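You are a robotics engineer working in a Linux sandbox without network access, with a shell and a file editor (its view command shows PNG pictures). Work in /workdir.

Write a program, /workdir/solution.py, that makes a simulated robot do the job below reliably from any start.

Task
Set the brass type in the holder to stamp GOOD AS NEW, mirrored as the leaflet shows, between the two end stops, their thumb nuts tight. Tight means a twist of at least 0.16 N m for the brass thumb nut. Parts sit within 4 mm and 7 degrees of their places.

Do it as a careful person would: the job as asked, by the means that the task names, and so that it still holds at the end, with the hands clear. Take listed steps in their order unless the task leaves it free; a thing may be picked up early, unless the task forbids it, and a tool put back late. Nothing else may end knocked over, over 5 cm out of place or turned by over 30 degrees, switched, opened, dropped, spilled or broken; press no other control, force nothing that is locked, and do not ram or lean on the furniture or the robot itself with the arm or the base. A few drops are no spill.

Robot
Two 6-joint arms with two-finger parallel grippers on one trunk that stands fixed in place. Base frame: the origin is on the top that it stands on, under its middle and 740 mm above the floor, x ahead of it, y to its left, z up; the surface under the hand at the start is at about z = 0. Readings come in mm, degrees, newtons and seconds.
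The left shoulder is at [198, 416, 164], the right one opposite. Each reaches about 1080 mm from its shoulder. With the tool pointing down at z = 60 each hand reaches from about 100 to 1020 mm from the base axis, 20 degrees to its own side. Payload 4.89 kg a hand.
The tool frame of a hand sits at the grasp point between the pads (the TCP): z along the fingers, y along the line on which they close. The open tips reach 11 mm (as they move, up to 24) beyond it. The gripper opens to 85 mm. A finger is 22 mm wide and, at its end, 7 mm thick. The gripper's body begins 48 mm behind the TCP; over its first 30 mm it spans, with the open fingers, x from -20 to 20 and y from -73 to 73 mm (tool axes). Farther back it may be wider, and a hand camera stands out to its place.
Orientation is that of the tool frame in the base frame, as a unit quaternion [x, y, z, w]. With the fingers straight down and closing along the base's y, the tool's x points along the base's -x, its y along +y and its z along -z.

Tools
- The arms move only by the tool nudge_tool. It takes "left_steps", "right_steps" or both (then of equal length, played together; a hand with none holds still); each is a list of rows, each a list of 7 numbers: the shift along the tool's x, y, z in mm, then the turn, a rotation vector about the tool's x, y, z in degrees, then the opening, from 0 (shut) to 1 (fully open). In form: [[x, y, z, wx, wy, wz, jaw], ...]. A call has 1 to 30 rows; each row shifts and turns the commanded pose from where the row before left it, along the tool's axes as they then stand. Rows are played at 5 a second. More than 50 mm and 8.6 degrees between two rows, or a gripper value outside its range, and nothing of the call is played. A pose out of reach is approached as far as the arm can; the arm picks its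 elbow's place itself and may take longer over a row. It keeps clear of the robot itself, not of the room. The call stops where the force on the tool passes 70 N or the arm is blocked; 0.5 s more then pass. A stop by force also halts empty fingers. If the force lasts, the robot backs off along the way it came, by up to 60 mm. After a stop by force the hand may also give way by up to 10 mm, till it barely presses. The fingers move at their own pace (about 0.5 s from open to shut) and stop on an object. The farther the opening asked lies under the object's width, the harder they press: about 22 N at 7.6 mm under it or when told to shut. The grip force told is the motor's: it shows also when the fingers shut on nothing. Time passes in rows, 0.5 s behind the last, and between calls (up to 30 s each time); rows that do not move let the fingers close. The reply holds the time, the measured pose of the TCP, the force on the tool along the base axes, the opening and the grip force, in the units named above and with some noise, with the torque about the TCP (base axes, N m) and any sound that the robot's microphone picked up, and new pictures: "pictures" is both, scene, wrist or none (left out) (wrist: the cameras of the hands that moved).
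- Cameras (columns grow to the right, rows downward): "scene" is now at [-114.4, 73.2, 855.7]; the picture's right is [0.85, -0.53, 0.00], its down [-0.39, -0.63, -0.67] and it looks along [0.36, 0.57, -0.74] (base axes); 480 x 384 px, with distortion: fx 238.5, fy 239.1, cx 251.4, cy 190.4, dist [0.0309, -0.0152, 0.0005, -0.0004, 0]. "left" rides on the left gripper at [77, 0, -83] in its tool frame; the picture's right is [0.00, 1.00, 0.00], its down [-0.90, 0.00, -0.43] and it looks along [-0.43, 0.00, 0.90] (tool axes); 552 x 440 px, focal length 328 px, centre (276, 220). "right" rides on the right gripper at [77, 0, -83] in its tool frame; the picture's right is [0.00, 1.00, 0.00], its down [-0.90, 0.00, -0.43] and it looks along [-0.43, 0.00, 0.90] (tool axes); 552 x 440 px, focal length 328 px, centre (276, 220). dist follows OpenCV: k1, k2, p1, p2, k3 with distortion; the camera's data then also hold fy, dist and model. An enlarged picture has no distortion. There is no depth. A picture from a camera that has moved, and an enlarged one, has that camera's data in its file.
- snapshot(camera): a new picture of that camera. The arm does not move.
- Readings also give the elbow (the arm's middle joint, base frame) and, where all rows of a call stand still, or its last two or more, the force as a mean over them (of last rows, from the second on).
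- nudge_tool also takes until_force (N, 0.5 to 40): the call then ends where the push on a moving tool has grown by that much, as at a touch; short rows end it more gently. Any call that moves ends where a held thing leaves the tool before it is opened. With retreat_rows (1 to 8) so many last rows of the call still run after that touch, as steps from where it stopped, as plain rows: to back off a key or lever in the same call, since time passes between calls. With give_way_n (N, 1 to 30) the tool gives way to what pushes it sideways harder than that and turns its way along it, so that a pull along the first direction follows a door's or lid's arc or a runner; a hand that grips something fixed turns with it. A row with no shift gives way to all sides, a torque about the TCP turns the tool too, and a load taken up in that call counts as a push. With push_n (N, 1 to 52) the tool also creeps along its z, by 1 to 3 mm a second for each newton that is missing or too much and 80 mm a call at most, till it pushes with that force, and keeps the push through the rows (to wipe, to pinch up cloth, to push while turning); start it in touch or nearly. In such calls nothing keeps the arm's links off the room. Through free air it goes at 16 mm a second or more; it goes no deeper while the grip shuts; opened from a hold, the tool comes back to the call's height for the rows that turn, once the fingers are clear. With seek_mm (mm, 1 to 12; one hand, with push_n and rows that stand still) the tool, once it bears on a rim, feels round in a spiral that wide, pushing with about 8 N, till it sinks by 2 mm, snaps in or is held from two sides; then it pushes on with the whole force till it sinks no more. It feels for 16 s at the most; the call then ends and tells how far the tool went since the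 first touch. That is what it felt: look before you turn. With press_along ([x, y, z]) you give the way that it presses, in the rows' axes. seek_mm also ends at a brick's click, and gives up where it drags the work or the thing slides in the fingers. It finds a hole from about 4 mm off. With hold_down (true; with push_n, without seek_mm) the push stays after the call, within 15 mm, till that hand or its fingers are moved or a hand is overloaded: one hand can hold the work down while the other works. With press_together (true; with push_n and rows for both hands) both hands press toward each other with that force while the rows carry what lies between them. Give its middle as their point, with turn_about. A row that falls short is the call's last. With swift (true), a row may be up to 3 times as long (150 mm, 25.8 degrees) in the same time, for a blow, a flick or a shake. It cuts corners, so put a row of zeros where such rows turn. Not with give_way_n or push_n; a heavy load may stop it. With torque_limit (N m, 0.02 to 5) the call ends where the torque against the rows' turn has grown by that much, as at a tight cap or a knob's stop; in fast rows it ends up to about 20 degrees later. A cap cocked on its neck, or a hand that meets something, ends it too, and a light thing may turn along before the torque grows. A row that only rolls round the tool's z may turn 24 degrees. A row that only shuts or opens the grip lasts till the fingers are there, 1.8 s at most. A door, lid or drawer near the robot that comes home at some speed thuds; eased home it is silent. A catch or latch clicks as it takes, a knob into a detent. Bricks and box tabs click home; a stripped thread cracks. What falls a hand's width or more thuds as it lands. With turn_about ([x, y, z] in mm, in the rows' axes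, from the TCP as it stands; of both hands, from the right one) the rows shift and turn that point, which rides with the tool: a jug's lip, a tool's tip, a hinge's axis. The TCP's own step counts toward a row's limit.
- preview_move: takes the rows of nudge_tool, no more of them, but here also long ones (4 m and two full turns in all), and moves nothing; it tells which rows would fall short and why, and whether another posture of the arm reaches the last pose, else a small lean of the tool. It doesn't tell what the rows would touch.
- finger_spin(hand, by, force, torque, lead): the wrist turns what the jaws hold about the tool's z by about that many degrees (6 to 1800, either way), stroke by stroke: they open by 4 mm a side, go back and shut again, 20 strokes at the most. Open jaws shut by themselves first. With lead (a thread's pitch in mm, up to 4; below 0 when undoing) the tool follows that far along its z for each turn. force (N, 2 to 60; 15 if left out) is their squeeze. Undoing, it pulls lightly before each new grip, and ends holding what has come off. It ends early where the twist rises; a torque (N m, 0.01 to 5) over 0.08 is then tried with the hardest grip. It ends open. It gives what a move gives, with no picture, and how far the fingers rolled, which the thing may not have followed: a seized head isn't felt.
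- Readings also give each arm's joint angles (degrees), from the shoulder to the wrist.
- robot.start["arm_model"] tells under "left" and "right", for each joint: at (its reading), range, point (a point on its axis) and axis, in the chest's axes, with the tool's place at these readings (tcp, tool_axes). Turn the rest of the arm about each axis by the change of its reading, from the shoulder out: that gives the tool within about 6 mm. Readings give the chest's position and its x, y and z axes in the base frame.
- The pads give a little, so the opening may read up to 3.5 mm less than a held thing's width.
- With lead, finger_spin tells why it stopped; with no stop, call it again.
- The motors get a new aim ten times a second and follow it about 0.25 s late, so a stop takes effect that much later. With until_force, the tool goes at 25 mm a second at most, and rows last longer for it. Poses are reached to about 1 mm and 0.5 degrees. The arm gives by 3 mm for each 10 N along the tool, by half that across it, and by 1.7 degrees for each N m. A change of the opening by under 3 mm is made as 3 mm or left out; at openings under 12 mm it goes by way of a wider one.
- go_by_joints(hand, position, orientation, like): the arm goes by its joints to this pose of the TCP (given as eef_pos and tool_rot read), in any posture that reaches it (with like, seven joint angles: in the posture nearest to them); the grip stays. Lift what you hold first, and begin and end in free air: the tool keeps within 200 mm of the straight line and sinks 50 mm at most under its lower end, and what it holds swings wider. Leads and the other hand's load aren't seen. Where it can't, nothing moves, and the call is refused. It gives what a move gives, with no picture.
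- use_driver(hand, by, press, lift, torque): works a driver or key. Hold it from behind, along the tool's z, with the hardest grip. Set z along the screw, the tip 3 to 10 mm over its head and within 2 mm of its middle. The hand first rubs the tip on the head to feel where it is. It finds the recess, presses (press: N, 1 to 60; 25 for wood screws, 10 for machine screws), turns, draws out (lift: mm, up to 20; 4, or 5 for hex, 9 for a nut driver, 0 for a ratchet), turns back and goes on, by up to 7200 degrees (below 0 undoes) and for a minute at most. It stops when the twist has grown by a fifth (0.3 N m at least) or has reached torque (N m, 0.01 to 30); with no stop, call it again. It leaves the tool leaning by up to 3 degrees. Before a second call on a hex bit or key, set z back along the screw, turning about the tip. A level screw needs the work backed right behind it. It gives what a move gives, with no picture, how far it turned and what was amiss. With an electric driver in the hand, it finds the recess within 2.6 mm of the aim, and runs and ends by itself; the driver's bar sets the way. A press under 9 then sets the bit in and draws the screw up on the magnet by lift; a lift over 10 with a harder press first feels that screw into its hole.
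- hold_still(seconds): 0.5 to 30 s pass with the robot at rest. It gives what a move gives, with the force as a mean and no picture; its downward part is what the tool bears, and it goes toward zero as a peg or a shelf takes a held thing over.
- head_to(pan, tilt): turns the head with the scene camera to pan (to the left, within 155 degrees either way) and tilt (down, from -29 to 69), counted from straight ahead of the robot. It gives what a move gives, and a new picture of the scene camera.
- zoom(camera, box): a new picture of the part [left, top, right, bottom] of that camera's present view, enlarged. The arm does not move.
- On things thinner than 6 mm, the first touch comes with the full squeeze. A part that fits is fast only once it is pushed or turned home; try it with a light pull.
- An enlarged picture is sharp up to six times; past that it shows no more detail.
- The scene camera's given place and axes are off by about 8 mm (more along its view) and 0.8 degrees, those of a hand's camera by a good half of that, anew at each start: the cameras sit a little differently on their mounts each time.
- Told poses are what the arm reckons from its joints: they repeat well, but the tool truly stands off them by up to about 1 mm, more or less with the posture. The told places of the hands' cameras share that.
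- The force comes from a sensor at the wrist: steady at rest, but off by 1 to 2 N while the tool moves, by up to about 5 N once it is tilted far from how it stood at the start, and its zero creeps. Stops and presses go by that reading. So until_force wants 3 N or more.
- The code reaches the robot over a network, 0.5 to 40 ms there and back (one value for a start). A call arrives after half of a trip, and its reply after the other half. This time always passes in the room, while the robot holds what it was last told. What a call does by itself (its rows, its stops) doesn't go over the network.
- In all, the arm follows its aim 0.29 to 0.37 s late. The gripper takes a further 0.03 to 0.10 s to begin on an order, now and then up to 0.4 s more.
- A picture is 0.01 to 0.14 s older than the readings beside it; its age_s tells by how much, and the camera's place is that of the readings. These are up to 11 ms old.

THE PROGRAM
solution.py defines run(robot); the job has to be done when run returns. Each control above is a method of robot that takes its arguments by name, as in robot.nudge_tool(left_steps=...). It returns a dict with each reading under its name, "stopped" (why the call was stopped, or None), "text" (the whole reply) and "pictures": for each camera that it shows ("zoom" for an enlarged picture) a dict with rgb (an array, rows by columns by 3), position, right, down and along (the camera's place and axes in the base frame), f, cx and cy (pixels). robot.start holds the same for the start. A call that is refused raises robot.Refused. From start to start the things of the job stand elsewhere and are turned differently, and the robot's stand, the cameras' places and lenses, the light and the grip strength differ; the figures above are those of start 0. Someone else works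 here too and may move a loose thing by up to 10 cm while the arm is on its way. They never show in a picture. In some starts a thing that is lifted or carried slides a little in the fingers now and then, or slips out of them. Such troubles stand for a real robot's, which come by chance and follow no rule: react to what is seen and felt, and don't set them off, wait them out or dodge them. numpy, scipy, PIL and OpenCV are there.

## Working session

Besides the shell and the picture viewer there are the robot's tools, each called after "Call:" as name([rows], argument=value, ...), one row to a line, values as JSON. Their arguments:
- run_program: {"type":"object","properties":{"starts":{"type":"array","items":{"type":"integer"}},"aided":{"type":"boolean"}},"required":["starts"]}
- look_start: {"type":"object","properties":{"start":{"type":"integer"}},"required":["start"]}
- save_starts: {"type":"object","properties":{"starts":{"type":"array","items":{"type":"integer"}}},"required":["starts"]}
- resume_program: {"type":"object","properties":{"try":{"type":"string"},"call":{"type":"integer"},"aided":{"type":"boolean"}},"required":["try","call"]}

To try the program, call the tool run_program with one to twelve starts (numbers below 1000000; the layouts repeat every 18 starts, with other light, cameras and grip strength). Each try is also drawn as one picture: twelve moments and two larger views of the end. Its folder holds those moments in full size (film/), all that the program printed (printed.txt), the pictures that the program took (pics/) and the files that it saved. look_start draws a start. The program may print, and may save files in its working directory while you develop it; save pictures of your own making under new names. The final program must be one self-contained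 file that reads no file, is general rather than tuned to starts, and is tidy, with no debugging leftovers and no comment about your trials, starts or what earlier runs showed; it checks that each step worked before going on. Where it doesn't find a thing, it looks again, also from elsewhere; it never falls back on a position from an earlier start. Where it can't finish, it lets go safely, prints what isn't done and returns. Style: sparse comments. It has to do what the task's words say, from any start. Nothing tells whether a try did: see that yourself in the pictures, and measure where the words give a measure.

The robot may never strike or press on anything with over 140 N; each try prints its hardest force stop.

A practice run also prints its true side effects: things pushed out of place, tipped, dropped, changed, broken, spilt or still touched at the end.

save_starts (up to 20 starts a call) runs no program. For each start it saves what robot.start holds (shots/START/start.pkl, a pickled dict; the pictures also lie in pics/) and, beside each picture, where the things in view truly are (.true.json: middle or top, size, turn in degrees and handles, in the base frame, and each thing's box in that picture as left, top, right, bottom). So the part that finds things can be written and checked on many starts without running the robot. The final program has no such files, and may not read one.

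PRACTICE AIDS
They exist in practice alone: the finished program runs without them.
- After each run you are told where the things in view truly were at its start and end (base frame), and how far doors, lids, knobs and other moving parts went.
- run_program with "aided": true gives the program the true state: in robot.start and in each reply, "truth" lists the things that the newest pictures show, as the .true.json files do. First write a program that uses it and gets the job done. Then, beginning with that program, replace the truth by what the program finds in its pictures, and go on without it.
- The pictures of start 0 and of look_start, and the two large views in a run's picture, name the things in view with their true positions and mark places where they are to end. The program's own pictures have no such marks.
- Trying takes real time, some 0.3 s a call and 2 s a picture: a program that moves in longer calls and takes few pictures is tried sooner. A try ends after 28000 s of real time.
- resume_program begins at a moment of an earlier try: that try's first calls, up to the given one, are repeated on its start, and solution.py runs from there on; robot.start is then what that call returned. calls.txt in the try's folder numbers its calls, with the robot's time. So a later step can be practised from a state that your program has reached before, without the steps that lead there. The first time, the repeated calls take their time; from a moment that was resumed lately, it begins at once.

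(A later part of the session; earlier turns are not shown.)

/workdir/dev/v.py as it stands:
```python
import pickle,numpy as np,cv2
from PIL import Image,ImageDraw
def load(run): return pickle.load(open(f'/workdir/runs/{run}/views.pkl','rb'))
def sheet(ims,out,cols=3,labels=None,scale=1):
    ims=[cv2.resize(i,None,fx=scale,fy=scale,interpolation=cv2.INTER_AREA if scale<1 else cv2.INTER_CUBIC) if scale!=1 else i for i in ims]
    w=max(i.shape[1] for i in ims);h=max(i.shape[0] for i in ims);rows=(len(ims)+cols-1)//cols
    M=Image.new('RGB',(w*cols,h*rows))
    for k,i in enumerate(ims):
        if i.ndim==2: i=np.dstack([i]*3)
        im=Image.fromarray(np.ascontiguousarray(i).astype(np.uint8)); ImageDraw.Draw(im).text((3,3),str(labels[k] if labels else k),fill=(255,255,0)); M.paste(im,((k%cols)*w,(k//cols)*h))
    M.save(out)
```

```bash
cd /workdir/dev; cat src/d_holder.py src/e_calib.py src/f_parts.py
```

```text
# ---------------------------------------------------------------- the holder
# Its frame stands on the bench: x across the channel, away from the red strip; y along it, to the left.

PLATE_Z, FLOOR_Z, LOW_RAIL_Z, HIGH_RAIL_Z, STUD_Z, STRIP_Z = 8.0, 22.0, 26.0, 32.0, 43.0, 8.45
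STUD_Y, LINE_END, HOLDER_END = 133.3, 95.3, 151.4


def strip_edges():
    corners = [[-33.1, -100, STRIP_Z], [-23, -100, STRIP_Z], [-23, 100, STRIP_Z], [-33.1, 100, STRIP_Z]]
    edges = Edges()
    for i, count in enumerate((8, 30, 8, 30)):
        edges.line(corners[i], corners[(i + 1) % 4], count, "red", 1)
    return edges


def holder_edges():
    edges = strip_edges()
    for s in (-1, 1):
        edges.circle([0, s * STUD_Y, STUD_Z], 2.05, 20, sign=-1)
        for x in (12.45, 20.1):
            edges.line([s * x, -LINE_END, HIGH_RAIL_Z], [s * x, LINE_END, HIGH_RAIL_Z], 30)
        for t in (-1, 1):
            edges.circle([s * 28, t * 135, 10.8], 3, 12, sign=1)
            for x in (12.45, 20.1):
                edges.line([s * x, t * (LINE_END + 4), LOW_RAIL_Z], [s * x, t * HOLDER_END, LOW_RAIL_Z], 10)
            for y, z in ((LINE_END, HIGH_RAIL_Z), (HOLDER_END, LOW_RAIL_Z)):
                edges.line([s * 12.45, t * y, z], [s * 20.1, t * y, z], 4)
    return edges


def holder_boxes(holder):
    boxes = [Box.between([-36, -HOLDER_END, 0], [36, HOLDER_END, PLATE_Z], holder),
             Box.between([-20, -HOLDER_END, 0], [20, HOLDER_END, FLOOR_Z], holder)]
    for s in (-1, 1):
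        boxes += [Box.between([s * 12.5, -HOLDER_END, 0], [s * 20, HOLDER_END, LOW_RAIL_Z - 0.1], holder),
                  Box.between([s * 12.5, -LINE_END, 0], [s * 20, LINE_END, HIGH_RAIL_Z - 0.1], holder),
                  Box.between([-3, s * STUD_Y - 3, 0], [3, s * STUD_Y + 3, STUD_Z - 0.1], holder)]
    return boxes


@lru_cache(None)
def holder_skin():
    return np.vstack([box.skin(3) for box in holder_boxes(Pose())])


def unhidden(view, points, boxes):
    eye, seen = view.camera().p, view.shows(points)
    nearer = points + 0.4 * (eye - points) / np.linalg.norm(eye - points, axis=1, keepdims=True)
    for box in boxes:
        seen &= ~box.hides(nearer, eye)
    return seen


def in_sight(view, edges, pose, boxes=()):
    return edges.where(unhidden(view, pose(edges.points), boxes))


def adjusted(pose, x):
    """The pose shifted by x[:3] along its own axes and turned by x[3] about its z."""
    return pose * Pose(x[:3], rz(x[3]))


def spot_holder(view):
    """The holder's pose from its red strip, or None."""
    found = []
    for uv in itertools.chain(*(blobs(view.red > level, 120) for level in (0.2, 0.32))):
        points = view.on_plane(uv, STRIP_Z)[:, :2]
        centre = points.mean(0)
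        along = np.linalg.svd(points - centre, full_matrices=False)[2][0]
        length, width = (points - centre) @ along, (points - centre) @ vec(along[1], -along[0])
        if not (180 < np.ptp(length) < 235 and 5 < np.ptp(width) < 30):
            continue
        centre += along * (length.max() + length.min()) / 2
        for side, shift in itertools.product((0, 180), (24, 28, 32)):
            pose = Pose([*centre, 0], rz(heading(along) - 90 + side)) * Pose([shift, 0, 0])
            for edges, reaches in ((strip_edges(), (8, 5, 3)), (holder_edges(), (1.5, 1.2))):
                sight = (view, in_sight(view, edges, pose, holder_boxes(pose)), lambda x: (adjusted(pose, x), None))
                x, share = fit_edges([sight], np.zeros(4), [9, 9, 6, 3], reaches)
                pose = adjusted(pose, x)
            if len(sight[1].points) > 150:
                found.append((share, pose))
    share, pose = max(found, key=lambda f: f[0], default=(0, None))
    return pose if share > 0.45 else None


# ---------------------------------------------------------------- camera calibration


def pad_edges(opening):
    y, tip = opening / 2 + 0.07, tip_reach(opening) + (0.55 if opening > 60 else 0)
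    top = tip - 37.4
    edges = Edges()
    for s in (-1, 1):
        edges.line([11, s * (y + 6.6), top], [11, s * (y + 6.6), tip - 3], 14)
        edges.line([11, s * (y + 1.55), top], [11, s * (y + 1.55), tip - 3], 14, sign=-s)
        edges.line([11, s * (y + 1.55), top], [11, s * (y + 6.6), top], 6, sign=s, trim=0.7)
        edges.line([-11, s * y, top], [-11, s * y, tip - 4], 14, sign=s)
        edges.line([-7, s * y, tip], [7, s * y, tip], 8, sign=s)
        edges.line([10, s * (y + 0.5), tip - 2], [10, s * (y + 6.6), tip - 2], 6, sign=s)
        edges.line([-11, s * y, top], [-11, s * (y + 2), top], 3, sign=-s, trim=0.5)
    return edges


def edge_score(view, edges, pose, shifts, blur):
    """How well the edges lie on those in the picture, for each shift of the pose."""
    points = pose(edges.points)
    along = view.project(pose(edges.points + 0.1 * edges.tangents)) - view.project(points)
    along /= np.linalg.norm(along, axis=1, keepdims=True) + 1e-9
    width = max(blur * view.scale(points.mean(0)), 1.0)
    across = width * np.column_stack([along[:, 1], -along[:, 0]])
    uv = view.project(points + shifts[:, None])
    score = np.zeros(len(shifts))
    for channel in set(edges.channels):
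        rows = edges.channels == channel
        image = view.blurred(channel, round(width / 2, 1))
        slope = sample(image, uv[:, rows] + across[rows]) - sample(image, uv[:, rows] - across[rows])
        score += np.tanh(np.where(edges.signs[rows] == 0, abs(slope), slope * edges.signs[rows]) / 0.25).sum(1)
    return score / max(len(points), 1)


def grid(*axes):
    return np.stack(np.meshgrid(*axes, indexing="ij"), -1).reshape(-1, len(axes))


def balance_white(view):
    """Gains that make the bench's top a mid grey."""
    pixels = cv2.blur(view.raw.astype(np.float32), (5, 5))[:280:4, ::4].reshape(-1, 3) + 1
    pixels = pixels[pixels.min(1) > np.percentile(pixels.min(1), 50)]
    view.arm.white = (170 / np.median(pixels, 0)).astype(np.float32)


def calibrate(arm):
    """Finds how the camera sits on its mount from the edges of the finger pads, against several backgrounds."""
    start, best = arm.pose, (0.0, None)
    arm.set_opening(85)
    balance_white(arm.snap())
    for yaw in (0, 60, -60, 120, -120):
        pose = Pose(start.p, rz(yaw) @ start.R)
        if arm.find_path(pose):
            arm.jaw = 1.0
            arm.travel(pose)
            views = [arm.zoom([u, 345], 2.2) for u in (120, WIDTH - 120)]
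            arm.set_opening(30)
            error, share = fit_mount(views + [arm.zoom([WIDTH / 2, 330], 1.8)])
            best = max(best, (share, error), key=lambda fit: fit[0])
            if share > 0.93:
                break
    if best[0] < 0.55:
        raise Failed(f"the {arm.side} camera does not show the fingers clearly")
    arm.mount_error, arm.calibrated = best[1], True


def fit_mount(views):
    near = views[-1]
    shifts = grid(np.arange(-14, 14.1, 1.4), np.arange(-14, 14.1, 1.4), np.arange(-24, 24.1, 3))
    score = edge_score(near, pad_edges(near.opening), near.tool, -shifts @ near.told.R.T, 1.2)
    first = np.r_[shifts[score.argmax()], 0, 0, 0]
    sights = [(v, pad_edges(v.opening).where(v.inside(v.tool(pad_edges(v.opening).points), first)),
               lambda x, v=v: (v.tool, x)) for v in views]
    x, _ = fit_edges(sights[-1:], first, MOUNT_SIGMA, (1.5, 1.2, 1))
    return fit_edges(sights, np.r_[x[:3], 0, 0, 0], MOUNT_SIGMA, (1.5, 1.2, 1, 0.7, 0.5, 0.4))


# ---------------------------------------------------------------- parts
# A part's frame sits at its middle and is parallel to the holder's once the part is set.

LETTERS = dict(G=19, O=20, D=18, A=17, S=14, N=16, E=15, W=24, I=12, L=13, M=22)
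SIZES = {kind: vec(21, width, 23) for kind, width in LETTERS.items()}
SIZES.update(space=vec(21, 12, 19), stop=vec(21, 50, 11), nut=vec(23.3, 23.3, 11))
RELIEF, HOLE_Y, BOARD_Z = 2.5, -13.0, 8.0
LEVEL = np.cos(np.radians(6))

# Outlines of the mirrored glyphs, in tenths of a millimetre.
GLYPHS = {
    "G": "-64,-55 -52,-66 -37,-74 -8,-80 28,-76 56,-62 70,-46 81,-16 82,22 72,60 36,61 36,51 56,49 66,31 70,7 "
         "68,-8 62,-22 52,-31 38,-38 24,-42 -8,-43 -36,-39 -58,-27 -68,-13 -71,12 -65,31 -21,31 -16,12 -8,12 -8,80 "
         "-16,80 -20,66 -72,65 -81,28 -82,-8 -78,-32",
    "O": "-62,-62 -51,-72 -33,-81 -13,-85 16,-85 35,-81 50,-74 65,-62 79,-35 82,-21 82,16 78,35 64,62 53,71 29,82 "
         "7,85 -16,84 -37,79 -57,67 -67,56 -78,33 -82,-1 -78,-34 -72,-48 / -71,-3 -68,17 -58,31 -40,40 -16,44 "
         "22,44 48,38 63,27 71,6 70,-12 66,-23 59,-31 45,-40 20,-45 -18,-45 -45,-39 -55,-34 -64,-25",
    "D": "-82,-74 -73,-75 -69,-56 39,-55 70,-56 75,-75 82,-75 82,13 77,36 66,53 44,68 11,75 -27,73 -40,69 -59,59 "
         "-73,42 -81,21 / -69,7 -61,24 -41,35 -2,39 27,37 48,30 62,18 69,3 70,-20 -67,-21",
    "A": "-82,-69 -74,-70 -70,-60 82,-14 82,14 -69,60 -74,70 -82,70 -82,14 -74,12 -70,27 -28,16 -28,-31 -29,-36 "
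         "-68,-47 -71,-46 -74,-32 -82,-31 / -15,-28 -14,11 57,-10 -14,-31",
    "S": "-76,-54 -31,-54 -32,-45 -55,-41 -60,-38 -67,-25 -71,-12 -71,5 -66,18 -59,26 -46,30 -34,28 -25,21 -4,-29 "
         "8,-44 27,-53 41,-54 59,-51 73,-39 81,-20 83,11 78,44 39,43 40,35 63,28 70,11 71,-4 67,-18 60,-26 45,-29 "
         "37,-25 31,-18 12,28 -4,47 -18,54 -35,55 -53,52 -62,47 -74,35 -82,15 -83,-16",
    "N": "-82,-65 -74,-64 -70,-49 -22,-48 68,-49 72,-50 74,-64 82,-65 82,-22 -21,38 70,38 74,22 82,22 82,65 74,64 "
         "72,52 68,49 -82,49 -82,40 49,-37 -70,-38 -74,-22 -82,-22",
    "E": "-82,-60 -74,-59 -70,-43 67,-42 72,-44 74,-59 82,-60 82,52 41,51 42,44 68,39 70,-10 68,-12 8,-11 8,22 "
         "26,26 26,34 -24,34 -24,26 -5,22 -6,-12 -68,-12 -68,44 -66,47 -38,52 -36,60 -82,59",
    "W": "-82,-46 70,-92 74,-104 82,-105 82,-42 74,-42 72,-57 68,-58 -24,-28 68,6 68,19 -24,52 69,77 72,76 74,61 "
         "82,59 82,105 74,105 72,94 -82,51 -82,39 16,3 -80,-32",
    "I": "-83,-34 -74,-34 -70,-16 62,-16 70,-16 74,-34 82,-35 83,34 74,34 70,16 -33,16 -70,16 -74,34 -82,35",
    "L": "-83,-49 -75,-50 -71,-37 -67,-36 66,-36 71,-37 73,-48 83,-49 83,6 74,5 69,-11 -68,-11 -70,-10 -70,20 "
         "-68,36 -34,43 -33,50 -82,47",
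    "M": "-82,-95 -73,-94 -69,-77 70,-77 74,-95 83,-94 82,-40 -25,-1 82,39 83,95 74,95 70,77 -69,77 -73,94 -82,94 "
         "-82,27 -73,27 -69,45 55,44 -82,-8 -81,-14 54,-64 -67,-65 -71,-64 -74,-47 -81,-46",
}


def strokes(kind):
    return [np.array([pair.split(",") for pair in loop.split()], float) / 10 for loop in GLYPHS[kind].split("/")]


@lru_cache(None)
def glyph_image(kind, step):
    """The glyph's share of each cell, and which cells lie on the face."""
    n, fine = int(17 / step), 8
    size = (2 * n + 1) * fine
    ink, face = np.zeros((2, size, size), np.uint8)

    def cells(xy):
        return np.round(np.array(xy)[:, ::-1] * fine / step + (size - 1) / 2).astype(np.int32)

    cv2.fillPoly(ink, [cells(loop) for loop in strokes(kind)], 255)
    cv2.fillPoly(face, [cells(vec([-1, -1], [1, -1], [1, 1], [-1, 1]) * (SIZES[kind][:2] / 2 - 0.5))], 255)
    ink, face = (cv2.resize(a, (2 * n + 1,) * 2, interpolation=cv2.INTER_AREA) / np.float32(255) for a in (ink, face))
    return cv2.GaussianBlur(ink, (0, 0), 0.6), face


@lru_cache(None)
def block_edges(kind, sides, face_up):
    """The edges seen from the given side (-1, 0 or 1) along each of the part's axes."""
    high = SIZES[kind] / 2
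    low, top = -high, high[2]
    high = high - UP * RELIEF * (kind in LETTERS)
    edges = Edges()
    for i, j in itertools.permutations(range(3), 2):
        k = 3 - i - j
        for s in (-1, 1) if sides[i] else ():
            inner, inked = sides[j] == s, kind in LETTERS and sides[2] == 1
            if inner and i < j:
                continue
            a, b = low.copy(), high.copy()
            a[i] = b[i] = (high if sides[i] > 0 else low)[i]
            a[j] = b[j] = (high if s > 0 else low)[j]
            left = int(np.cross(np.eye(3)[i] * sides[i], np.eye(3)[k])[j] * -s)
            count = int((b[k] - a[k]) / 2.2)
            if (inked and i == 2) or (kind == "stop" and not inner):
                edges.line(a, b, count, "light", -left, 1.5)
            else:
                edges.line(a, b, count // 2 + 1, "light", 0, 2)
                if not inner:
                    edges.line(a, b, count, "yellow", left, 1.5)
    if kind == "stop" and sides[2]:
        edges.circle([0, HOLE_Y, top * sides[2]], 3.6, 28)
    if kind in LETTERS and sides[2] == 1 and face_up:
        for loop in strokes(kind):
            for a, b in zip(loop, np.roll(loop, -1, 0)):
                if norm(b - a) > 1.5:
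                    edges.line([*a, top], [*b, top], int(norm(b - a) / 2) + 1, "light", 1, 0.7)
    return edges


def nut_edges(eye):
    radius, top = SIZES["nut"][0] / 2, SIZES["nut"][2] / 2 * np.sign(eye[2])
    sign = int(np.sign(top))
    near = Edges().circle([0, 0, top], radius, 48, "yellow", sign)
    far = Edges().circle([0, 0, -top], radius, 48, "yellow", sign)
    edges = Edges().circle([0, 0, top], radius, 24).circle([0, 0, top], 3.0, 16)
    for ring, way in ((near, -1), (far, 1)):
        ring = ring.where(way * (ring.points[:, :2] @ eye[:2] - radius ** 2) > 0)
        edges.add(ring.points, ring.tangents, "yellow", sign)
    return edges


@lru_cache(None)
def facets(kind):
    """Points on the part's body, with their outward normals scaled by the area that each stands for."""
    size = SIZES[kind] - UP * RELIEF * (kind in LETTERS)
    if kind == "nut":
        ring = Edges().circle([0, 0, 0], 1, 16).points
        sides = [(ring * size / 2 + UP * z, ring * np.pi * size[0] * size[2] / 32) for z in (-2.7, 2.7)]
        ends = [(ring * r + UP * s * size[2] / 2, 0 * ring + UP * s * np.pi * size[0] ** 2 / 128) for r in (6, 10) for s in (-1, 1)]
        return tuple(np.vstack(column) for column in zip(*sides, *ends))
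    cells = grid([0.5], *[np.linspace(-0.4, 0.4, 5)] * 2)
    points = np.vstack([np.roll(cells * [s, 1, 1], i, 1) for i in range(3) for s in (-1, 1)])
    normals = np.where(abs(points) == 0.5, 2 * points, 0) * size.prod() / size / len(cells)
    return points * size - UP * RELIEF / 2 * (kind in LETTERS), normals


class Part:
    def __init__(self, kind, pose, score=0.0):
        self.kind, self.pose, self.score = kind, pose, score
        self.size = SIZES[kind]
        self.eyes = []
        self.fallen = False

    def moved(self, pose):
        return Part(self.kind, pose, self.score)

    def seen_from(self, eye):
        if all(norm(eye - other) > 80 for other in self.eyes):
            self.eyes = self.eyes + [eye]

    @property
    def clear(self):
        return self.score > (0.5 if self.kind in LETTERS else 0.6)

    @property
    def sure(self):
        return self.clear and len(self.eyes) > 1

    @property
    def box(self):
        return Box(self.pose, self.size)

    @property
    def height(self):
        return float(np.ptp(self.hull() @ self.pose.R[2]) if self.kind == "nut" else abs(self.pose.R[2]) @ self.size)

    @property
    def ground(self):
        """The height of what it rests on."""
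        z = self.pose.p[2] - self.height / 2
        return min((0.0, BOARD_Z, FLOOR_Z, HIGH_RAIL_Z, z), key=lambda level: abs(level - z) + 3 * (level == z))

    def twins(self):
        """The poses that serve just as well. A nut takes the thread only one way up."""
        turns = {"space": [[0, 0, 180], [0, 180, 0], [180, 0, 0]], "O": [[0, 0, 180]], "stop": [[0, 180, 0]]}
        if self.kind == "nut":
            first = heading(self.pose.R[2]) if abs(self.pose.R[2, 2]) < LEVEL else 0
            return [self.pose * Pose(R=rz(first + a)) for a in range(0, 360, 30)]
        return [self.pose] + [self.pose * Pose(R=turn(t)) for t in turns.get(self.kind, [])]

    def reversed(self):
        """The part with its ends changed round, or the nut with its faces."""
        return self.moved(self.pose * Pose(R=turn([180, 0, 0]) if self.kind == "nut" else rz(180)))

    @property
    def face_up(self):
        return self.kind in LETTERS and bool(self.pose.R[2, 2] > 0.9)

    @property
    def upright(self):
        return any(pose.R[2, 2] > LEVEL for pose in self.twins())

    @property
    def turns_to_go(self):
        """The quarter turns that it lacks to stand upright."""
        return round(1 - max(pose.R[2, 2] for pose in self.twins()))

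    def settled(self):
        """The part, standing flat on the bench on the face that is lowest."""
        up = max(np.vstack([self.pose.R.T, -self.pose.R.T]), key=lambda axis: axis[2])
        axis = np.cross(up, UP)
        part = self.moved(Pose(self.pose.p, turn(axis * angle_between(up, UP) / (norm(axis) + 1e-9)) @ self.pose.R))
        return part.moved(part.pose.at_height(part.height / 2))

    def hull(self):
        """Its corners, in its own frame."""
        if self.kind == "nut":
            return np.vstack([Edges().circle([0, 0, s * self.size[2] / 2], self.size[0] / 2, 16).points for s in (-1, 1)])
        return np.minimum(Box(Pose(), self.size).corners(), self.size / 2 - UP * RELIEF * (self.kind in LETTERS))

    def edges(self, view, boxes=()):
        eye = self.pose.inv()(view.camera().p)
        if self.kind == "nut":
            edges = nut_edges(eye)
        else:
            sides = np.sign(eye) * (abs(eye) > self.size / 2 + 0.03 * norm(eye))
            edges = block_edges(self.kind, tuple(int(s) for s in sides), self.face_up)
        return in_sight(view, edges, self.pose, boxes)

    def glyph_match(self, view):
        ink, face = glyph_image(self.kind, 0.5)
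        seen = view.rectify(view.light, self.pose * Pose(UP * (self.size[2] / 2 - 0.6)), 17, 0.5)[face > 0.9]
        return float(np.clip(np.corrcoef(seen + 1e-4 * ink[face > 0.9], ink[face > 0.9])[0, 1] / 0.92, 0, 1.1) ** 2)

    def likeness(self, view, boxes=()):
        """From 0 to 1: whether its faces have the right colours in the picture."""
        points, normals = facets(self.kind)
        eye = self.pose.inv()(view.camera().p)
        seen = (normals @ eye > 0.3 * norm(eye) * np.linalg.norm(normals, axis=1)) & unhidden(view, self.pose(points), boxes)
        if seen.sum() < 10:
            return 0.0
        if self.face_up:
            return self.glyph_match(view)
        uv = view.project(self.pose(points[seen]))
        yellow, light = sample(view.yellow, uv), sample(view.light, uv)
        if self.kind == "stop":
            return float(((yellow < 0.25) & (light < 4.9)).mean())
        brass = np.clip((yellow - 0.35) / 0.2 + 3 * sample(view.glare, uv), 0, 1)
        if self.kind not in LETTERS:
            return float(brass.mean() ** 0.5)
        faces, values = np.sign(normals[seen]) @ [1, 2, 3], []
        for face in set(faces):
            ink = ((yellow < 0.38) & (light < 4.5))[faces == face]
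            if len(ink) > 9 and face == 3:
                values.append(min(ink.mean() / 0.35, 1) * (0.85 + 0.25 * self.glyph_match(view)))
            elif len(ink) > 9:
                values.append(min(1.4 - 2.5 * ink.mean(), brass[faces == face].mean() ** 0.25))
        return float(max(min(values, default=0), 0))

    def fitted(self, view, sigma=(4, 4, 1, 0, 0, 8), reaches=(2, 1.5, 1, 0.7, 0.5), frame=None, boxes=()):
        """The part, shifted and turned along the frame's axes to lie on its edges in the picture."""
        about = Pose(self.pose.p, frame)
        local = about.inv() * self.pose
        sight = (view, self.edges(view, boxes), lambda x: (about * small_move(x) * local, None))
        x, share = fit_edges([sight], np.zeros(6), np.maximum(sigma, 1e-3), reaches)
        part = self.moved(about * small_move(x) * local)
        part.score = share * part.likeness(view, boxes) * min(len(sight[1].points) / 50, 1)
        return part


def apart(a, b):
    return norm(a.pose.p[:2] - b.pose.p[:2])


def attitudes(kind):
    """The ways in which a part other than a letter can lie."""
    return [turn(t) for t in ([0, 0, 0], [0, 90, 0], [90, 0, 0])[:dict(space=3, stop=2, nut=1)[kind]]]


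def grounds_under(view, uv, holder):
    """The heights on which a thing in that place of the picture may rest: bench, wooden board or holder."""
    grounds = []
    for z, inner, outer in ((PLATE_Z, 22, 40), (FLOOR_Z, 0, 14), (HIGH_RAIL_Z, 0, 22)):
        x, y, _ = abs(holder.inv()(view.on_plane(uv, z + 15)))
        grounds += [z] * bool(inner <= x < outer and y < HOLDER_END + 5)
    if grounds and grounds != [PLATE_Z]:
        return grounds
    ring = Edges().circle(view.on_plane(uv, 14), 23, 48).points
    ring = view.project(ring[view.shows(ring)])
    yellow = sample(view.yellow, ring)[sample(view.light, ring) > 4.3]
    wood, grey = ((yellow > 0.25) & (yellow < 0.6)).sum(), (yellow < 0.25).sum()
    return [0.0] * bool(3 * grey >= wood) + (grounds or [BOARD_Z] * bool(3 * wood >= grey))


@lru_cache(None)
def glyph_bank():
    names, inks, faces = [], [], []
    for kind, yaw in itertools.product(LETTERS, range(0, 360, 6)):
        ink, face = (cv2.warpAffine(a, cv2.getRotationMatrix2D((17, 17), yaw, 1), (35, 35)).ravel()
                     for a in glyph_image(kind, 1.0))
        ink = ink - face @ ink / face.sum()
        names.append((kind, yaw))
        inks.append(face * ink / np.sqrt(face @ ink ** 2))
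        faces.append(face)
    return names, np.array(inks), np.array(faces)


def glyph_spots(view):
    """Places in the picture with thin bright yellowish strokes on a dark ground."""
    scale = view.scale(view.on_plane([WIDTH / 2, HEIGHT / 2], 27))
    shrink = min(2.0 / scale, 1.0)
    light, yellow = (cv2.resize(a, None, fx=shrink, fy=shrink, interpolation=cv2.INTER_AREA) for a in (view.light, view.yellow))
    k = scale * shrink
    ground = cv2.morphologyEx(light, cv2.MORPH_OPEN, np.ones((int(3.2 * k) * 2 + 1,) * 2))
    ink = cv2.GaussianBlur(((light - ground > 0.45) & (ground < 4.7) & (yellow > 0.2)).astype(np.float32), (0, 0), 6 * k)
    peaks = (ink > 0.1) & (ink == cv2.dilate(ink, np.ones((int(6 * k) * 2 + 1,) * 2)))
    spots = np.argwhere(peaks)[:, ::-1] / shrink
    return spots[sample(view.gripper, spots) < 0.5]


def read_letter(view, uv, ground):
    """The upright letter at that place of the picture, or None."""
    top = view.on_plane(uv, ground + 23)
    patch = view.rectify(view.blurred("green", round(0.3 * view.scale(top), 1) + 0.1), Pose(top), 23, 1.0)
    windows = np.lib.stride_tricks.sliding_window_view(patch - patch.mean(), (35, 35)).reshape(-1, 35 * 35).T
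    names, inks, faces = glyph_bank()
    spread = faces @ windows ** 2 - (faces @ windows) ** 2 / faces.sum(1, keepdims=True)
    match = inks @ windows / np.sqrt(np.maximum(spread, 0) + 1e3)
    tried = []
    for i in np.argsort(-match.max(1))[:40]:
        kind, yaw = names[i]
        fresh = all(p.kind != kind or abs(wrap(p.pose.yaw - yaw)) > 30 for p in tried)
        if fresh and match[i].max() > max(0.6, match.max() - 0.12) and len(tried) < 4:
            shift = np.array(divmod(match[i].argmax(), 13)) - 6
            tried.append(Part(kind, Pose(top + [*shift, -11.5], rz(yaw))).fitted(view, reaches=(1.2, 1, 0.7, 0.5)))
    return max(tried, key=lambda p: p.likeness(view) + 0.3 * p.score, default=None)


def match_outline(view, uv, ground, kinds):
    """Parts of these kinds, lying so that their outline is like that of the patch of pixels."""
    eye = view.camera().p
    ways = Edges().circle([0, 0, 0], 1, 24).points[:, :2]
    extent = (view.on_plane(outline(uv)[:, 0], ground)[:, :2] @ ways.T).max(0)
    spins = np.array([rz(yaw) for yaw in range(0, 360, 6)])
    guesses = []
    for kind in kinds:
        for R, top_only in itertools.product(attitudes(kind), (False, True) if kind == "space" else (False,)):
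            part = Part(kind, Pose(R=R))
            centre = view.on_plane(uv.mean(0), ground + part.height / 2)
            corners = part.pose(part.hull())
            rays = centre + corners[(corners[:, 2] > 0) | (not top_only)] @ spins.transpose(0, 2, 1) - eye
            miss = extent - ((eye + rays * (ground - eye[2]) / rays[..., 2:])[..., :2] @ ways.T).max(1)
            shifts = miss @ ways / 12
            miss -= shifts @ ways.T
            cost = miss.std(1) + 0.5 * abs(miss.mean(1))
            lowest = np.flatnonzero((cost <= np.roll(cost, 1)) & (cost < np.roll(cost, -1)))
            lowest = lowest[np.argsort(cost[lowest])][:1 if kind == "nut" else 2]
            guesses += [(cost[i], part.moved(Pose(centre + [*shifts[i], 0], spins[i] @ R))) for i in lowest]
    least = min(cost for cost, _ in guesses)
    return [part for cost, part in guesses if cost < min(least + 0.6, 2.5)]


def patches(view):
    """Patches of pixels that may be brass parts or end stops, with the kinds they may be."""
    area = view.scale(view.on_plane([WIDTH / 2, HEIGHT / 2], 10)) ** 2
    free = view.gripper == 0
    masks = [(view.yellow + view.glare > level, ["space", "nut"]) for level in (0.3, 0.56)]
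    masks += [((view.light < level) & (view.yellow < 0.3), ["stop"]) for level in (4.2, 4.55, 4.85)]
    for mask, kinds in masks:
        for uv in blobs(cv2.morphologyEx((mask & free).astype(np.uint8), cv2.MORPH_OPEN, np.ones((3, 3))), 100 * area):
            if len(uv) < 2500 * area:
                yield uv, kinds


def find_parts(view, holder, expected=()):
    """The loose parts that the picture shows, but for letters that have fallen over."""
    found = [read_letter(view, uv, z) for uv in glyph_spots(view) for z in grounds_under(view, uv, holder)]
    found = [p for p in found if p and p.score > 0.4]
    shapes = [outline(view.project(p.box.corners(2))) for p in found]
    for uv, kinds in patches(view):
        if all(cv2.pointPolygonTest(shape, uv.mean(0), False) < 0 for shape in shapes):
            for z in grounds_under(view, uv.mean(0), holder):
                found += [p.fitted(view) for p in match_outline(view, uv, z, kinds)]
    found += [p.fitted(view) for p in expected if view.inside(p.pose.p)]
    found += [p.reversed().fitted(view) for p in found if p.kind == "stop" and p.score > 0.3]
    parts, skin = [], holder(holder_skin())
    for part in sorted(found, key=lambda p: -p.score):
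        if part.score > 0.4 and all(apart(part, p) > 11 for p in parts) and part.box.distance(skin).min() > -2.5:
            parts.append(part)
    return parts
```

```bash
cd /workdir/dev; awk '$1>1700' ../runs/023_start54/log.txt | cut -c1-200 | head -90; grep -n "" ../runs/023_start54/calls.txt | awk -F'[ :]+' '{print}' | grep -E " 18(4|5|6)[0-9]\." | cut -c1-200 | head -20; head -3 ../runs/023_start54/calls.txt
```

```text
1702 look v345 nut(343.0,552.9,6.3|-172 h11 s1.00) -> nut(342.8,552.8,6.8|-0 h11 s0.87)
1702 plan left  (342.8,552.8,26.8|210,0.0) 35.3 -> (259.4,734.7,59.8|270,0.0) 
1708 took v346 23.2 [ 0.3 -0.  21.5] s0.85 [ 0.4 -0.1  0.4]
1712 held [ 1.   0.  20.3] s0.98 [ 0.8  0.  -1.2  0.  -0.2 -0. ]
1712 holder v347 [258.7 601.    0. ] -0.1 share 0.89 [-0.1  0.3  0.  -0. ]
1717 lower 4.0 [-0.2 -0.6  4. ] [ 0.9  0.6 -0.7]
1728 STOP stopped in row 3 (left hand): it sank and bears again, or is held from two sides; the commanded pose is now the measured one
1728 seek [259.1 736.1  55.3]
1728 PRINT the nut does not take the thread this way up
1739 released (339.7,578.2,24.3|-90,-0.2)
1740 plan left  (339.7,587.4,27.4|90,-25.0) 35.3 -> (339.2,546.1,26.3|270,55.0) DETOUR
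1749 look v349 nut(339.7,577.2,5.5|-180 h11 s1.00) -> nut(340.3,574.4,6.0|-180 h11 s1.00)
1749 plan left  (340.3,583.2,27.4|90,-25.0) 35.3 -> (339.3,695.9,24.9|270,55.0) DETOUR
1754 took v350 22.3 [ 0.5  0.  22.8] s0.98 [-0.3  0.6  0.3]
1772 released (339.2,697.0,27.6|-90,54.8)
1773 plan left  (339.3,677.1,33.8|-90,0.0) 35.3 -> (339.3,618.9,24.7|270,55.0) DETOUR
1800 locate v353-356 [339.3 678.1  11.7] nut(335.8,681.0,11.9|-89 h23 s0.96) tilt 89
1800 locate v353-356 [339.3 678.1  11.7] space(337.4,681.3,11.6|0 h20 s0.40) tilt 3
1800 look v356 nut(339.3,678.1,11.7|0 h23 s1.00) -> nut(335.8,681.0,11.9|-89 h23 s1.00)
1800 plan left  (335.8,679.0,33.0|-90,0.0) 35.3 -> (339.3,617.5,24.9|270,55.0) DETOUR
1800 plan left  (335.8,679.0,33.0|-90,0.0) 35.3 -> (339.3,617.5,24.9|270,55.0) DETOUR
1812 look v357 nut(335.8,681.0,11.9|-89 h23 s1.00) -> nut(335.8,681.0,12.0|-89 h23 s1.00)
1812 plan left  (335.8,679.0,33.2|-90,0.0) 35.3 -> (339.3,617.5,24.9|270,55.0) DETOUR
1818 took v358 23.2 [-1.7 -0.  22. ] s0.95 [ 0.  -0.4  0. ]
1829 released (339.7,617.8,25.5|-90,54.8)
1831 plan left  (339.7,600.8,26.8|-90,0.0) 35.3 -> (259.4,734.7,59.8|270,0.0) 
1834 look v360 nut(339.7,600.8,5.5|-270 h11 s1.00) -> nut(339.2,600.1,7.0|-0 h11 s0.96)
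1834 plan left  (339.2,600.1,26.8|270,0.0) 35.3 -> (259.4,734.7,59.8|270,0.0) 
1840 took v361 23.2 [ 0.   0.  21.6] s0.98 [-0.1  0.4  0.5]
1843 held [ 0.6 -0.  20.5] s0.95 [ 0.6 -0.  -1.1  0.  -0.8  0. ]
1843 holder v362 [258.7 601.    0. ] -0.1 share 0.88 [ 0.1 -0.1  0.  -0. ]
1848 lower 4.1 [ 0.  -0.1  4.1] [ 0.6  0.8 -0.5]
1858 STOP stopped in row 3 (left hand): it sank and bears again, or is held from two sides; the commanded pose is now the measured one
1858 seek [258.7 732.7  62.2]
1858 PRINT the nut does not take the thread this way up
1859 STOP stopped in row 3 (left hand): the force on the tool passed its limit at 70 N (the readings are from after the stop); the commanded pose is now the measured one
1860 STOP stopped in row 3 (left hand): the held thing left the tool; the commanded pose is now the measured one
1860 PRINT the nut slipped out of the fingers
1901 locate v371-374 [257.3 683.1  35. ] nut(253.0,678.0,28.3|-175 h23 s0.01) tilt 90
1927 locate v375-378 [288.6 683.8  35. ] nut(266.1,681.1,37.5|-141 h24 s0.06) tilt 84
1954 locate v379-382 [259.1 633.   35. ] nut(252.2,630.7,28.5|-177 h24 s0.02) tilt 88
1981 locate v383-386 [258.2 734.4  35. ] nut(258.7,733.8,44.9|-167 h11 s0.95) tilt 1
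1981 locate v383-386 [258.2 734.4  35. ] space(259.3,734.1,46.2|-236 h22 s0.31) tilt 110
1981 search nut [288.6 683.8  72.9] -> nut(258.7,733.8,44.9|-167 h11 s1.00)
1981 plan left  (258.7,733.8,66.1|253,0.0) 35.3 -> (259.4,734.7,59.8|270,0.0) 
1995 look v387 nut(258.7,733.8,44.9|-167 h11 s1.00) -> nut(258.7,733.6,45.3|-167 h11 s1.00)
1995 plan left  (258.7,733.6,66.4|253,0.0) 35.3 -> (259.4,734.7,59.8|270,0.0) 
2000 took v388 22.8 [ 0.6  0.  21.5] s0.89 [0.1 0.  0.3]
2156 STOP the twist at the wrist rose to the torque asked for
2160 check v389 True nut(258.7,733.6,39.4|-0 h11 s0.87) [-0.2 -0.6  0.9  0.  -0.  -0. ]
2164 holder v390 [258.9 601.    0. ] -0.0 share 1.00 [ 0.2  0.  -0.1  0. ]
2164 check v390 True A(258.6,603.5,33.6|-0 h23 s1.03) [-0.3 -0.8  0.1 -0.  -0.  -0.4]
2164 check v390 True S(259.1,619.0,33.3|-1 h23 s0.96) [ 0.2 -1.  -0.2 -0.   0.  -1.1]
2164 check v390 True N(259.3,646.1,33.3|-0 h23 s1.03) [ 0.3 -1.2 -0.2  0.   0.  -0.4]
2164 check v390 True E(258.6,661.8,33.4|0 h23 s0.90) [-0.4 -1.1 -0.1  0.  -0.   0.2]
2164 holder v391 [258.9 600.9   0. ] -0.0 share 0.93 [ 0.  -0.1  0.1 -0. ]
2164 check v391 True W(258.9,681.4,33.3|-1 h23 s1.11) [-0.1 -1.1 -0.2  0.   0.  -0.5]
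2164 check v391 True nut(259.0,734.0,39.4|-0 h11 s0.89) [-0.1 -0.2  0.9 -0.   0.  -0. ]
2166 holder v392 [259.2 600.8   0. ] -0.0 share 0.98 [ 0.2 -0.1 -0.2  0. ]
2166 check v392 True nut(259.1,467.6,39.2|-0 h11 s0.90) [ 0.   0.2  0.7 -0.   0.  -0. ]
2166 check v392 True G(259.1,515.1,33.4|0 h23 s1.09) [ 0.  -0.2 -0.1  0.   0.   0.1]
2166 check v392 True O(259.2,535.0,33.3|1 h23 s1.12) [ 0.  -0.  -0.2  0.  -0.   0.6]
2166 holder v393 [259.2 600.8   0. ] -0.0 share 1.00 [ 0.  -0.   0.1 -0. ]
2166 check v393 True O(259.5,555.0,33.3|-0 h23 s1.04) [ 0.4 -0.2 -0.2 -0.   0.  -0.1]
2166 check v393 True D(259.2,574.2,33.4|-0 h23 s1.07) [-0.  -0.1 -0.1  0.   0.  -0.1]
2166 end real 1949.6 394
1332:1332 1841.2 s nudge_tool
1333:1333 1841.2 s preview_move
1334:1334 1841.2 s preview_move
1335:1335 1843.2 s nudge_tool
1336:1336 1843.2 s zoom
1337:1337 1844.3 s nudge_tool
1338:1338 1845.6 s nudge_tool
1339:1339 1847.7 s nudge_tool
1340:1340 1858.2 s nudge_tool
1341:1341 1859.1 s nudge_tool
1342:1342 1859.2 s preview_move
1343:1343 1859.2 s preview_move
1344:1344 1860.2 s nudge_tool
1345:1345 1860.2 s preview_move
1346:1346 1864.9 s nudge_tool
1347:1347 1864.9 s zoom
1348:1348 1864.9 s zoom
1349:1349 1865.0 s zoom
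1350:1350 1865.0 s zoom
1 1.3 s nudge_tool
2 2.7 s nudge_tool
3 2.7 s preview_move
```

```bash
cd /workdir/runs; for d in 018_* 022_* 023_*; do [ -f $d/log.txt ] || continue; echo "== $d"; awk '/== step/{s=($4 ~ /nut/)} s && /lower|seek|PRINT|STOP the|FORCED|step/' $d/log.txt | cut -c1-90 | sed 's/STOP stopped in row.*//' | grep -v '^ *[0-9]* *$' | tr '\n' ';' | sed 's/  */ /g; s/the twist at the wrist rose to the torque asked for/TIGHT/g; s/the nut does not take the thread this way up/UPSIDE/g; s/PRINT//g; s/STOP//g; s/\[[^]]*\] \[[^]]*\]//g' | cut -c1-900; echo; done
```

```text
== 018_start14
 117 == step 1nut; 143 lower 1.1 ; 298  TIGHT; 730 == step 14nut; 761 lower 1.1 ; 921  TIGHT;

== 018_start17
 102 == step 1nut; 122 lower 2.2 ; 292  TIGHT; 830 == step 14nut; 855 lower 1.1 ;1013  TIGHT;1028  the last look does not show the stop in its place;

== 018_start19
 100 == step 1nut; 106  the nut has been moved; 120  the nut slipped out of the fingers; 150 lower 1.4 ; 297  TIGHT; 942 == step 14nut; 968 lower 1.1 ;1120  TIGHT;1141  the last look does not show the stop in its place;

== 018_start20
 95 == step 1nut; 117 lower 0.9 ; 263  TIGHT; 636 == step 14nut; 656 lower 1.6 ; 812  TIGHT;

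== 018_start23
 123 == step 1nut; 144 lower 1.1 ; 289  TIGHT; 742 == step 14nut; 796 lower 1.5 ; 948  TIGHT;

== 018_start25
 99 == step 1nut; 120 lower 1.4 ; 275  TIGHT; 688 == step 14nut; 708 lower 1.6 ; 894  TIGHT; 955  the last look does not show the stop in its place;

== 018_start27
 99 == step 1nut; 118 lower 1.7 ; 256  TIGHT;

== 018_start3
 102 == step 1nut; 124 lower 1.3 ; 273  TIGHT;

== 018_start30
 95 == step 1nut; 116 lower 1.6 ; 263  TIGHT; 669 == step 14nut; 689 lower 1.7 ; 846  TIGHT;

== 018_start31
 98 == step 1nut; 119 lower 1.3 ; 265  TIGHT; 904 == step 14nut; 926 lower 1.1 ;1084  TIGHT;

== 018_start8
 97 == step 1nut; 120 lower 2.5 ; 282  TIGHT; 784 == step 14nut; 804 lower 1.1 ; 954  TIGHT; 967  the last look does not show the space in its place;

== 022_start21
 96 == step 1nut; 146  the grip on the nut is wrong; 194 lower 1.3 ; 343  TIGHT; 821 == step 14nut; 841 lower 1.9 ; 996  TIGHT;

== 022_start36
 108 == step 1nut; 128  there is no free spot for the nut; 128  there is no free spot for the nut; 128  there is no free spot for the nut; 128  there is no free spot for the nut; 128  there is no free spot for the nut; 128  there is no free spot for the nut; 128  there is no free spot for the nut; 128  there is no free spot for the nut; 128  there is no free spot for the nut; 128  there is no free spot for the nut; 128  there is no free spot for the nut; 128  there is no free spot for the nut; 128  there is no free spot for the nut; 128  there is no free spot for the nut; 128  the nut could not be set; not set: nut, G, O, O, D, space, A, S, space, N, E, W; 128  there is no free spot for the nut; 128  there is no free spot for the nut; 128  there is no free spot for the nut;

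== 022_start45
 102 == step 1nut; 189 lower 4.4 ; 195 seek [308.5 15.8 59.7]; 195  UPSIDE; 295 lower 1.4 ; 444  TIGHT;1020 == step 14nut;1041 lower 1.3 ;1253  TIGHT;

== 022_start49
 96 == step 1nut; 185 lower -4.4 ; 185  UPSIDE; 241  the nut slipped out of the fingers; 271 lower 2.1 ; 410  TIGHT;1100 == step 14nut;1354 lower -1.0 ;1663  the nut does not get tight;1710  the nut slipped out of the fingers;1791  the nut slipped out of the fingers;1822 lower 1.6 ;1873  the grip shut on nothing;1878  the nut does not get tight;2197  the nut does not get tight;2278  the nut slipped out of the fingers;2341 lower 1.1 ;2494  TIGHT;

== 023_start32
 113 == step 1nut; 165  the nut slipped out of the fingers; 222 lower 5.3 ; 226 seek [258.3 467.2 59.6]; 226  UPSIDE; 278  the nut slipped out of the fingers; 355  the nut slipped out of the fingers; 402 lower 3.9 ; 406 seek [258.6 466.3 65. ]; 562  TIGHT; 931 == step 14nut; 963 lower 1.4 ;1163  TIGHT;

== 023_start33
 95 == step 1nut; 164 lower 4.1 ; 173 seek [310.3 218.2 57.4]; 173  UPSIDE; 259 lower 1.4 ; 520  TIGHT; 980 == step 14nut;1007 lower 1.0 ;1169  TIGHT;

== 023_start34
 108 == step 1nut; 122  the nut slipped out of the fingers; 192 FAILED lower the left arm does not reach the place of the nut; 192  the left arm does not reach the place of the nut; 225 lower 1.2 ; 376  TIGHT; 716 == step 14nut; 748 lower 1.2 ; 907  TIGHT;

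== 023_start39
 102 == step 1nut; 140  the nut slipped out of the fingers; 174 lower 1.2 ; 322  TIGHT; 746 == step 14nut; 995 lower -4.4 ; 995  UPSIDE;1044  the nut slipped out of the fingers;1129 lower 3.6 ;1136 seek [259.2 232.1 64.9];1287  TIGHT;

== 023_start54
 122 == step 1nut; 194 lower -4.5 ; 194  UPSIDE; 309  the nut slipped out of the fingers; 356 lower 0.3 ; 509  TIGHT; 822 == step 14nut;1242  the nut slipped out of the fingers;1303  the nut slipped out of the fingers;1393  the nut slipped out of the fingers;1494 lower 4.1 ;1502 seek [259.6 734.5 58.1];1502  UPSIDE;1581  the nut slipped out of the fingers;1717 lower 4.0 ;1728 seek [259.1 736.1 55.3];1728  UPSIDE;1848 lower 4.1 ;1858 seek [258.7 732.7 62.2];1858  UPSIDE;1860  the nut slipped out of the fingers;2156  TIGHT;
```

```bash
cd /workdir/runs; grep -B5 -h "slipped out" 023_start54/log.txt 023_start32/log.txt 023_start34/log.txt 023_start39/log.txt | grep -E "plan|took|slipped|STOP|SOUND" | cut -c1-150
```

```text
 287 plan left  (412.6,599.1,37.2|0,0.0) 35.3 -> (339.3,621.9,25.5|270,55.0) DETOUR
 300 plan left  (412.2,599.0,37.1|-0,0.0) 35.3 -> (339.3,621.9,25.5|270,55.0) DETOUR
 308 took v63 20.7 [-0.2  0.  25.6] s0.94 [ 0.2 -0.  -0. ]
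 309 STOP stopped in row 3 (left hand): the held thing left the tool; the commanded pose is now the measured one
 309 PRINT the nut slipped out of the fingers
1216 plan left  (411.6,597.4,33.9|176,0.0) 35.3 -> (339.3,601.3,33.8|270,0.1) DETOUR
1234 plan left  (412.0,597.3,34.2|175,0.0) 35.3 -> (339.3,601.3,33.8|270,0.1) DETOUR
1242 took v264 22.3 [ 0.2  0.  23. ] s0.82 [-0.6 -0.1  0.3]
1242 STOP stopped in row 4 (left hand): the held thing left the tool; the commanded pose is now the measured one
1242 PRINT the nut slipped out of the fingers
1277 plan left  (417.2,714.3,34.0|189,0.0) 35.3 -> (339.3,601.4,33.8|270,0.2) DETOUR
1294 plan left  (417.4,714.2,34.2|189,0.0) 35.3 -> (339.3,601.4,33.8|270,0.2) DETOUR
1302 took v278 22.3 [-0.1  0.  23.1] s0.87 [-0.3 -0.1  0.4]
1303 STOP stopped in row 3 (left hand): the held thing left the tool; the commanded pose is now the measured one
1303 PRINT the nut slipped out of the fingers
1377 plan left  (339.5,603.3,33.8|90,0.0) 35.3 -> (339.3,568.9,24.7|270,55.0) DETOUR
1386 plan left  (340.6,603.4,34.1|90,0.0) 35.3 -> (364.3,668.9,24.7|270,55.0) DETOUR
1392 took v295 22.1 [-1.  -0.  23.8] s0.92 [0.2 0.2 0.3]
1393 STOP stopped in row 4 (left hand): the held thing left the tool; the commanded pose is now the measured one
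1393 PRINT the nut slipped out of the fingers
1562 plan left  (343.0,627.5,34.1|270,0.0) 35.3 -> (339.3,568.9,24.7|270,55.0) DETOUR
1562 plan left  (343.0,627.5,34.1|270,0.0) 35.3 -> (339.3,568.9,24.7|270,55.0) DETOUR
1573 plan left  (343.1,627.4,34.1|270,0.0) 35.3 -> (339.3,568.9,24.7|270,55.0) DETOUR
1579 took v324 22.3 [-1.1 -0.  23. ] s0.94 [ 0.1 -0.   0.1]
1581 PRINT the nut slipped out of the fingers
1858 STOP stopped in row 3 (left hand): it sank and bears again, or is held from two sides; the commanded pose is now the measured one
1859 STOP stopped in row 3 (left hand): the force on the tool passed its limit at 70 N (the readings are from after the stop); the commanded pose is n
1860 STOP stopped in row 3 (left hand): the held thing left the tool; the commanded pose is now the measured one
1860 PRINT the nut slipped out of the fingers
 154 plan left F (389.7,625.4,33.8|90,0.0) 35.3 -> (401.5,512.2,24.7|45,55.0) DETOUR
 158 plan left F (388.7,625.3,34.1|89,0.0) 35.3 -> (401.5,512.2,24.7|45,55.0) DETOUR
 164 took v47 22.5 [-0.8 -0.  22.6] s0.98 [-0.1  0.4  0.3]
 165 STOP stopped in row 4 (left hand): the held thing left the tool; the commanded pose is now the measured one
 165 PRINT the nut slipped out of the fingers
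 268 plan left F (338.8,500.4,33.8|90,0.0) 35.3 -> (339.0,532.2,24.7|90,55.0) DETOUR
 271 plan left F (339.4,498.7,34.2|91,0.0) 35.3 -> (401.6,587.2,24.7|45,55.0) DETOUR
 277 took v64 22.1 [-1.   0.  23.2] s0.95 [0.2 0.2 0.2]
 278 STOP stopped in row 4 (left hand): the held thing left the tool; the commanded pose is now the measured one
 278 PRINT the nut slipped out of the fingers
 325 plan left  (309.9,497.5,33.7|90,0.0) 29.3 -> (339.0,567.4,24.7|270,55.0) DETOUR
 347 plan left  (309.7,497.5,34.0|90,0.0) 29.3 -> (339.0,567.4,24.7|270,55.0) DETOUR
 354 took v78 22.1 [-1.1 -0.  23.2] s0.94 [-0.1  0.5  0.2]
 355 STOP stopped in row 4 (left hand): the held thing left the tool; the commanded pose is now the measured one
 355 PRINT the nut slipped out of the fingers
 112 plan left F (357.9,574.3,27.1|138,-25.0) 35.3 -> (339.9,630.8,25.7|90,55.0) DETOUR
 116 plan left F (357.6,574.5,27.4|138,-25.0) 35.3 -> (339.9,630.8,25.7|90,55.0) DETOUR
 121 took v43 22.3 [-0.3 -0.  23.1] s0.98 [-0.1  0.1 -0.1]
 122 STOP stopped in row 4 (left hand): the held thing left the tool; the commanded pose is now the measured one
 122 PRINT the nut slipped out of the fingers
 129 plan left  (338.7,71.4,33.8|270,0.0) 35.3 -> (339.2,155.8,24.7|90,55.0) DETOUR
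 133 plan left  (336.6,72.8,34.1|-90,0.0) 35.3 -> (338.6,5.8,24.7|90,55.0) DETOUR
 139 took v44 21.9 [-1.2  0.  22.9] s0.91 [ 0.1 -0.4  0.2]
 140 STOP stopped in row 3 (left hand): the held thing left the tool; the commanded pose is now the measured one
 140 PRINT the nut slipped out of the fingers
 639 plan right  (200.8,-180.9,44.3|264,0.0) 33.0 -> (259.2,165.7,58.3|270,0.0) 
 648 plan right  (201.2,-181.5,44.3|265,0.0) 33.0 -> (259.2,165.7,58.3|270,0.0) 
 653 took v97 21.3 [ 5.5  0.  25. ] s0.90 [-0.   0.3  0. ]
 654 STOP stopped in row 4 (right hand): the held thing left the tool; the commanded pose is now the measured one
 654 PRINT the E slipped out of the fingers
1032 plan right  (338.8,46.6,33.8|270,0.0) 35.3 -> (338.9,116.0,24.7|270,55.0) DETOUR
1037 plan right  (341.7,47.0,34.1|270,0.0) 35.3 -> (338.9,116.0,24.7|270,55.0) DETOUR
1043 took v197 21.6 [-0.6 -0.  23.1] s0.95 [ 0.  -0.1  0.1]
1044 STOP stopped in row 3 (right hand): the held thing left the tool; the commanded pose is now the measured one
1044 PRINT the nut slipped out of the fingers
```

```bash
cd /workdir/dev; cat lib.py; cat t18.py; cat ed.py
```

```text
import glob,pickle,json
exec(''.join(open(f).read() for f in sorted(glob.glob('/workdir/dev/src/*.py'))))
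from v import sheet
class FakeArm:
    def __init__(s,side='left'): s.side=side; s.mount_error=np.zeros(6); s.white=np.ones(3,np.float32); s.width=85
def views(run,only=None):
    V=pickle.load(open(glob.glob(f'/workdir/runs/{run}*/views.pkl')[0],'rb')); out=[]
    for i,v in enumerate(V):
        if only and not (v['tag'] in only or i in only): continue
        if 'jpg' in v: v['rgb']=cv2.imdecode(v['jpg'],1)
        a=FakeArm(v['side']); a.width=v['w']; a.mount_error=v['mount']; a.white=v['white']; a.pose=Pose(v['position'],np.column_stack([v[k] for k in('right','down','along')]))*MOUNT.inv(); w=View(v,a); w.d=v; w.tag=v['tag']; w.n=i; out.append(w)
        w.holder=Pose(*v['holder']) if 'holder' in v else None
        w.found=[Part(k,Pose(p,R),s) for k,p,R,s in v.get('found',[])]; w.expected=[Part(k,Pose(p,R),s) for k,p,R,s in v.get('expected',[])]
    return out
def draw(view,P,im=None,col=(0,255,0),k=1):
    im=cv2.resize(view.raw,None,fx=k,fy=k,interpolation=cv2.INTER_CUBIC) if im is None else im
    for u in (view.project(P)+.5)*k:
        if abs(u).max()<5000: cv2.circle(im,(int(u[0]),int(u[1])),1 if k>1 else 0,col,-1)
    return im

def overlay(v,parts,k=1):
    im=cv2.resize(v.raw,None,fx=k,fy=k,interpolation=cv2.INTER_CUBIC)
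    for p in parts:
        draw(v,p.pose(p.edges(v).points),im,k=k); u=(v.project(p.pose.p)*k).astype(int)
        cv2.putText(im,'%s %.2f'%(p.kind,p.score),(int(u[0])-20,int(u[1])-15),0,.4,(255,0,0),1)
    return im
def desc(p): return '%s(%.0f,%.0f,%.1f|%.0f h%.0f s%.2f)'%(p.kind,*p.pose.p,p.pose.yaw,p.height,p.score)
from lib import *
import time
class R: pass
r=R(); r.start=pickle.load(open('/workdir/shots/17/start.pkl','rb'))
job=Job(r); b=job.bench; b.holder=Pose([259,100,0]); b.empty[:]=True
def go(p,place):
    for i in range(4):
        b.parts=[]; b.add(p); t=time.time()
        try: pl,_=job.planner.plan([p],place)
        except Failed as e: print(e); return
        g=pl.grip; print(p.kind,pl.arm.side,pl.flipped,g.pick.p.round(1),np.round(yaw_tilt(g.pick.R)),g.width,g.opening,'held',g.held.pose.p.round(1),'->',pl.drop.p.round(1),np.round(yaw_tilt(pl.drop.R)),pl.final,round(time.time()-t,1),flush=True)
        if pl.final: print(); return
        p=p.moved(pl.drop*g.held.pose).settled(); print('   now',desc(p),p.turns_to_go)
b.placed=job.steps[:9]; go(Part('space',Pose([292.5,-7.5,17.5],rz(116))),job.steps[9])
b.placed=job.steps[:14]; go(Part('nut',Pose([350,50,5.5],rz(10))).reversed(),job.steps[14])
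go(job.steps[14].moved(b.holder*job.steps[14].pose).reversed(),job.steps[14])
go(Part('nut',Pose([350,50,11.65],rz(50)@turn([90,0,0])@rz(13))),job.steps[14])
b.placed=job.steps[:7]
go(Part('A',Pose([350,50,10.5],rz(20)@turn([0,90,0]))),job.steps[7])
go(Part('S',Pose([350,50,11.5],rz(20)@turn([0,180,0]))),job.steps[8])
go(Part('space',Pose([350,50,6],rz(20)@turn([90,0,0]))),job.steps[9])
go(Part('stop',Pose([350,50,10.5],rz(20)@turn([0,90,0]))),job.steps[13])
b.holder=Pose([259,600,0]); b.placed=job.steps[:1]; b.arm=b.arms[1]; b.arm.q[4]=-90
go(Part('nut',Pose([346,619,5.5],rz(10))).reversed(),job.steps[1])
def sub(f,a,b):
    f='/workdir/dev/src/'+f if '/' not in f else f
    s=open(f).read(); assert s.count(a)==1,(f,a,s.count(a)); open(f,'w').write(s.replace(a,b))
```

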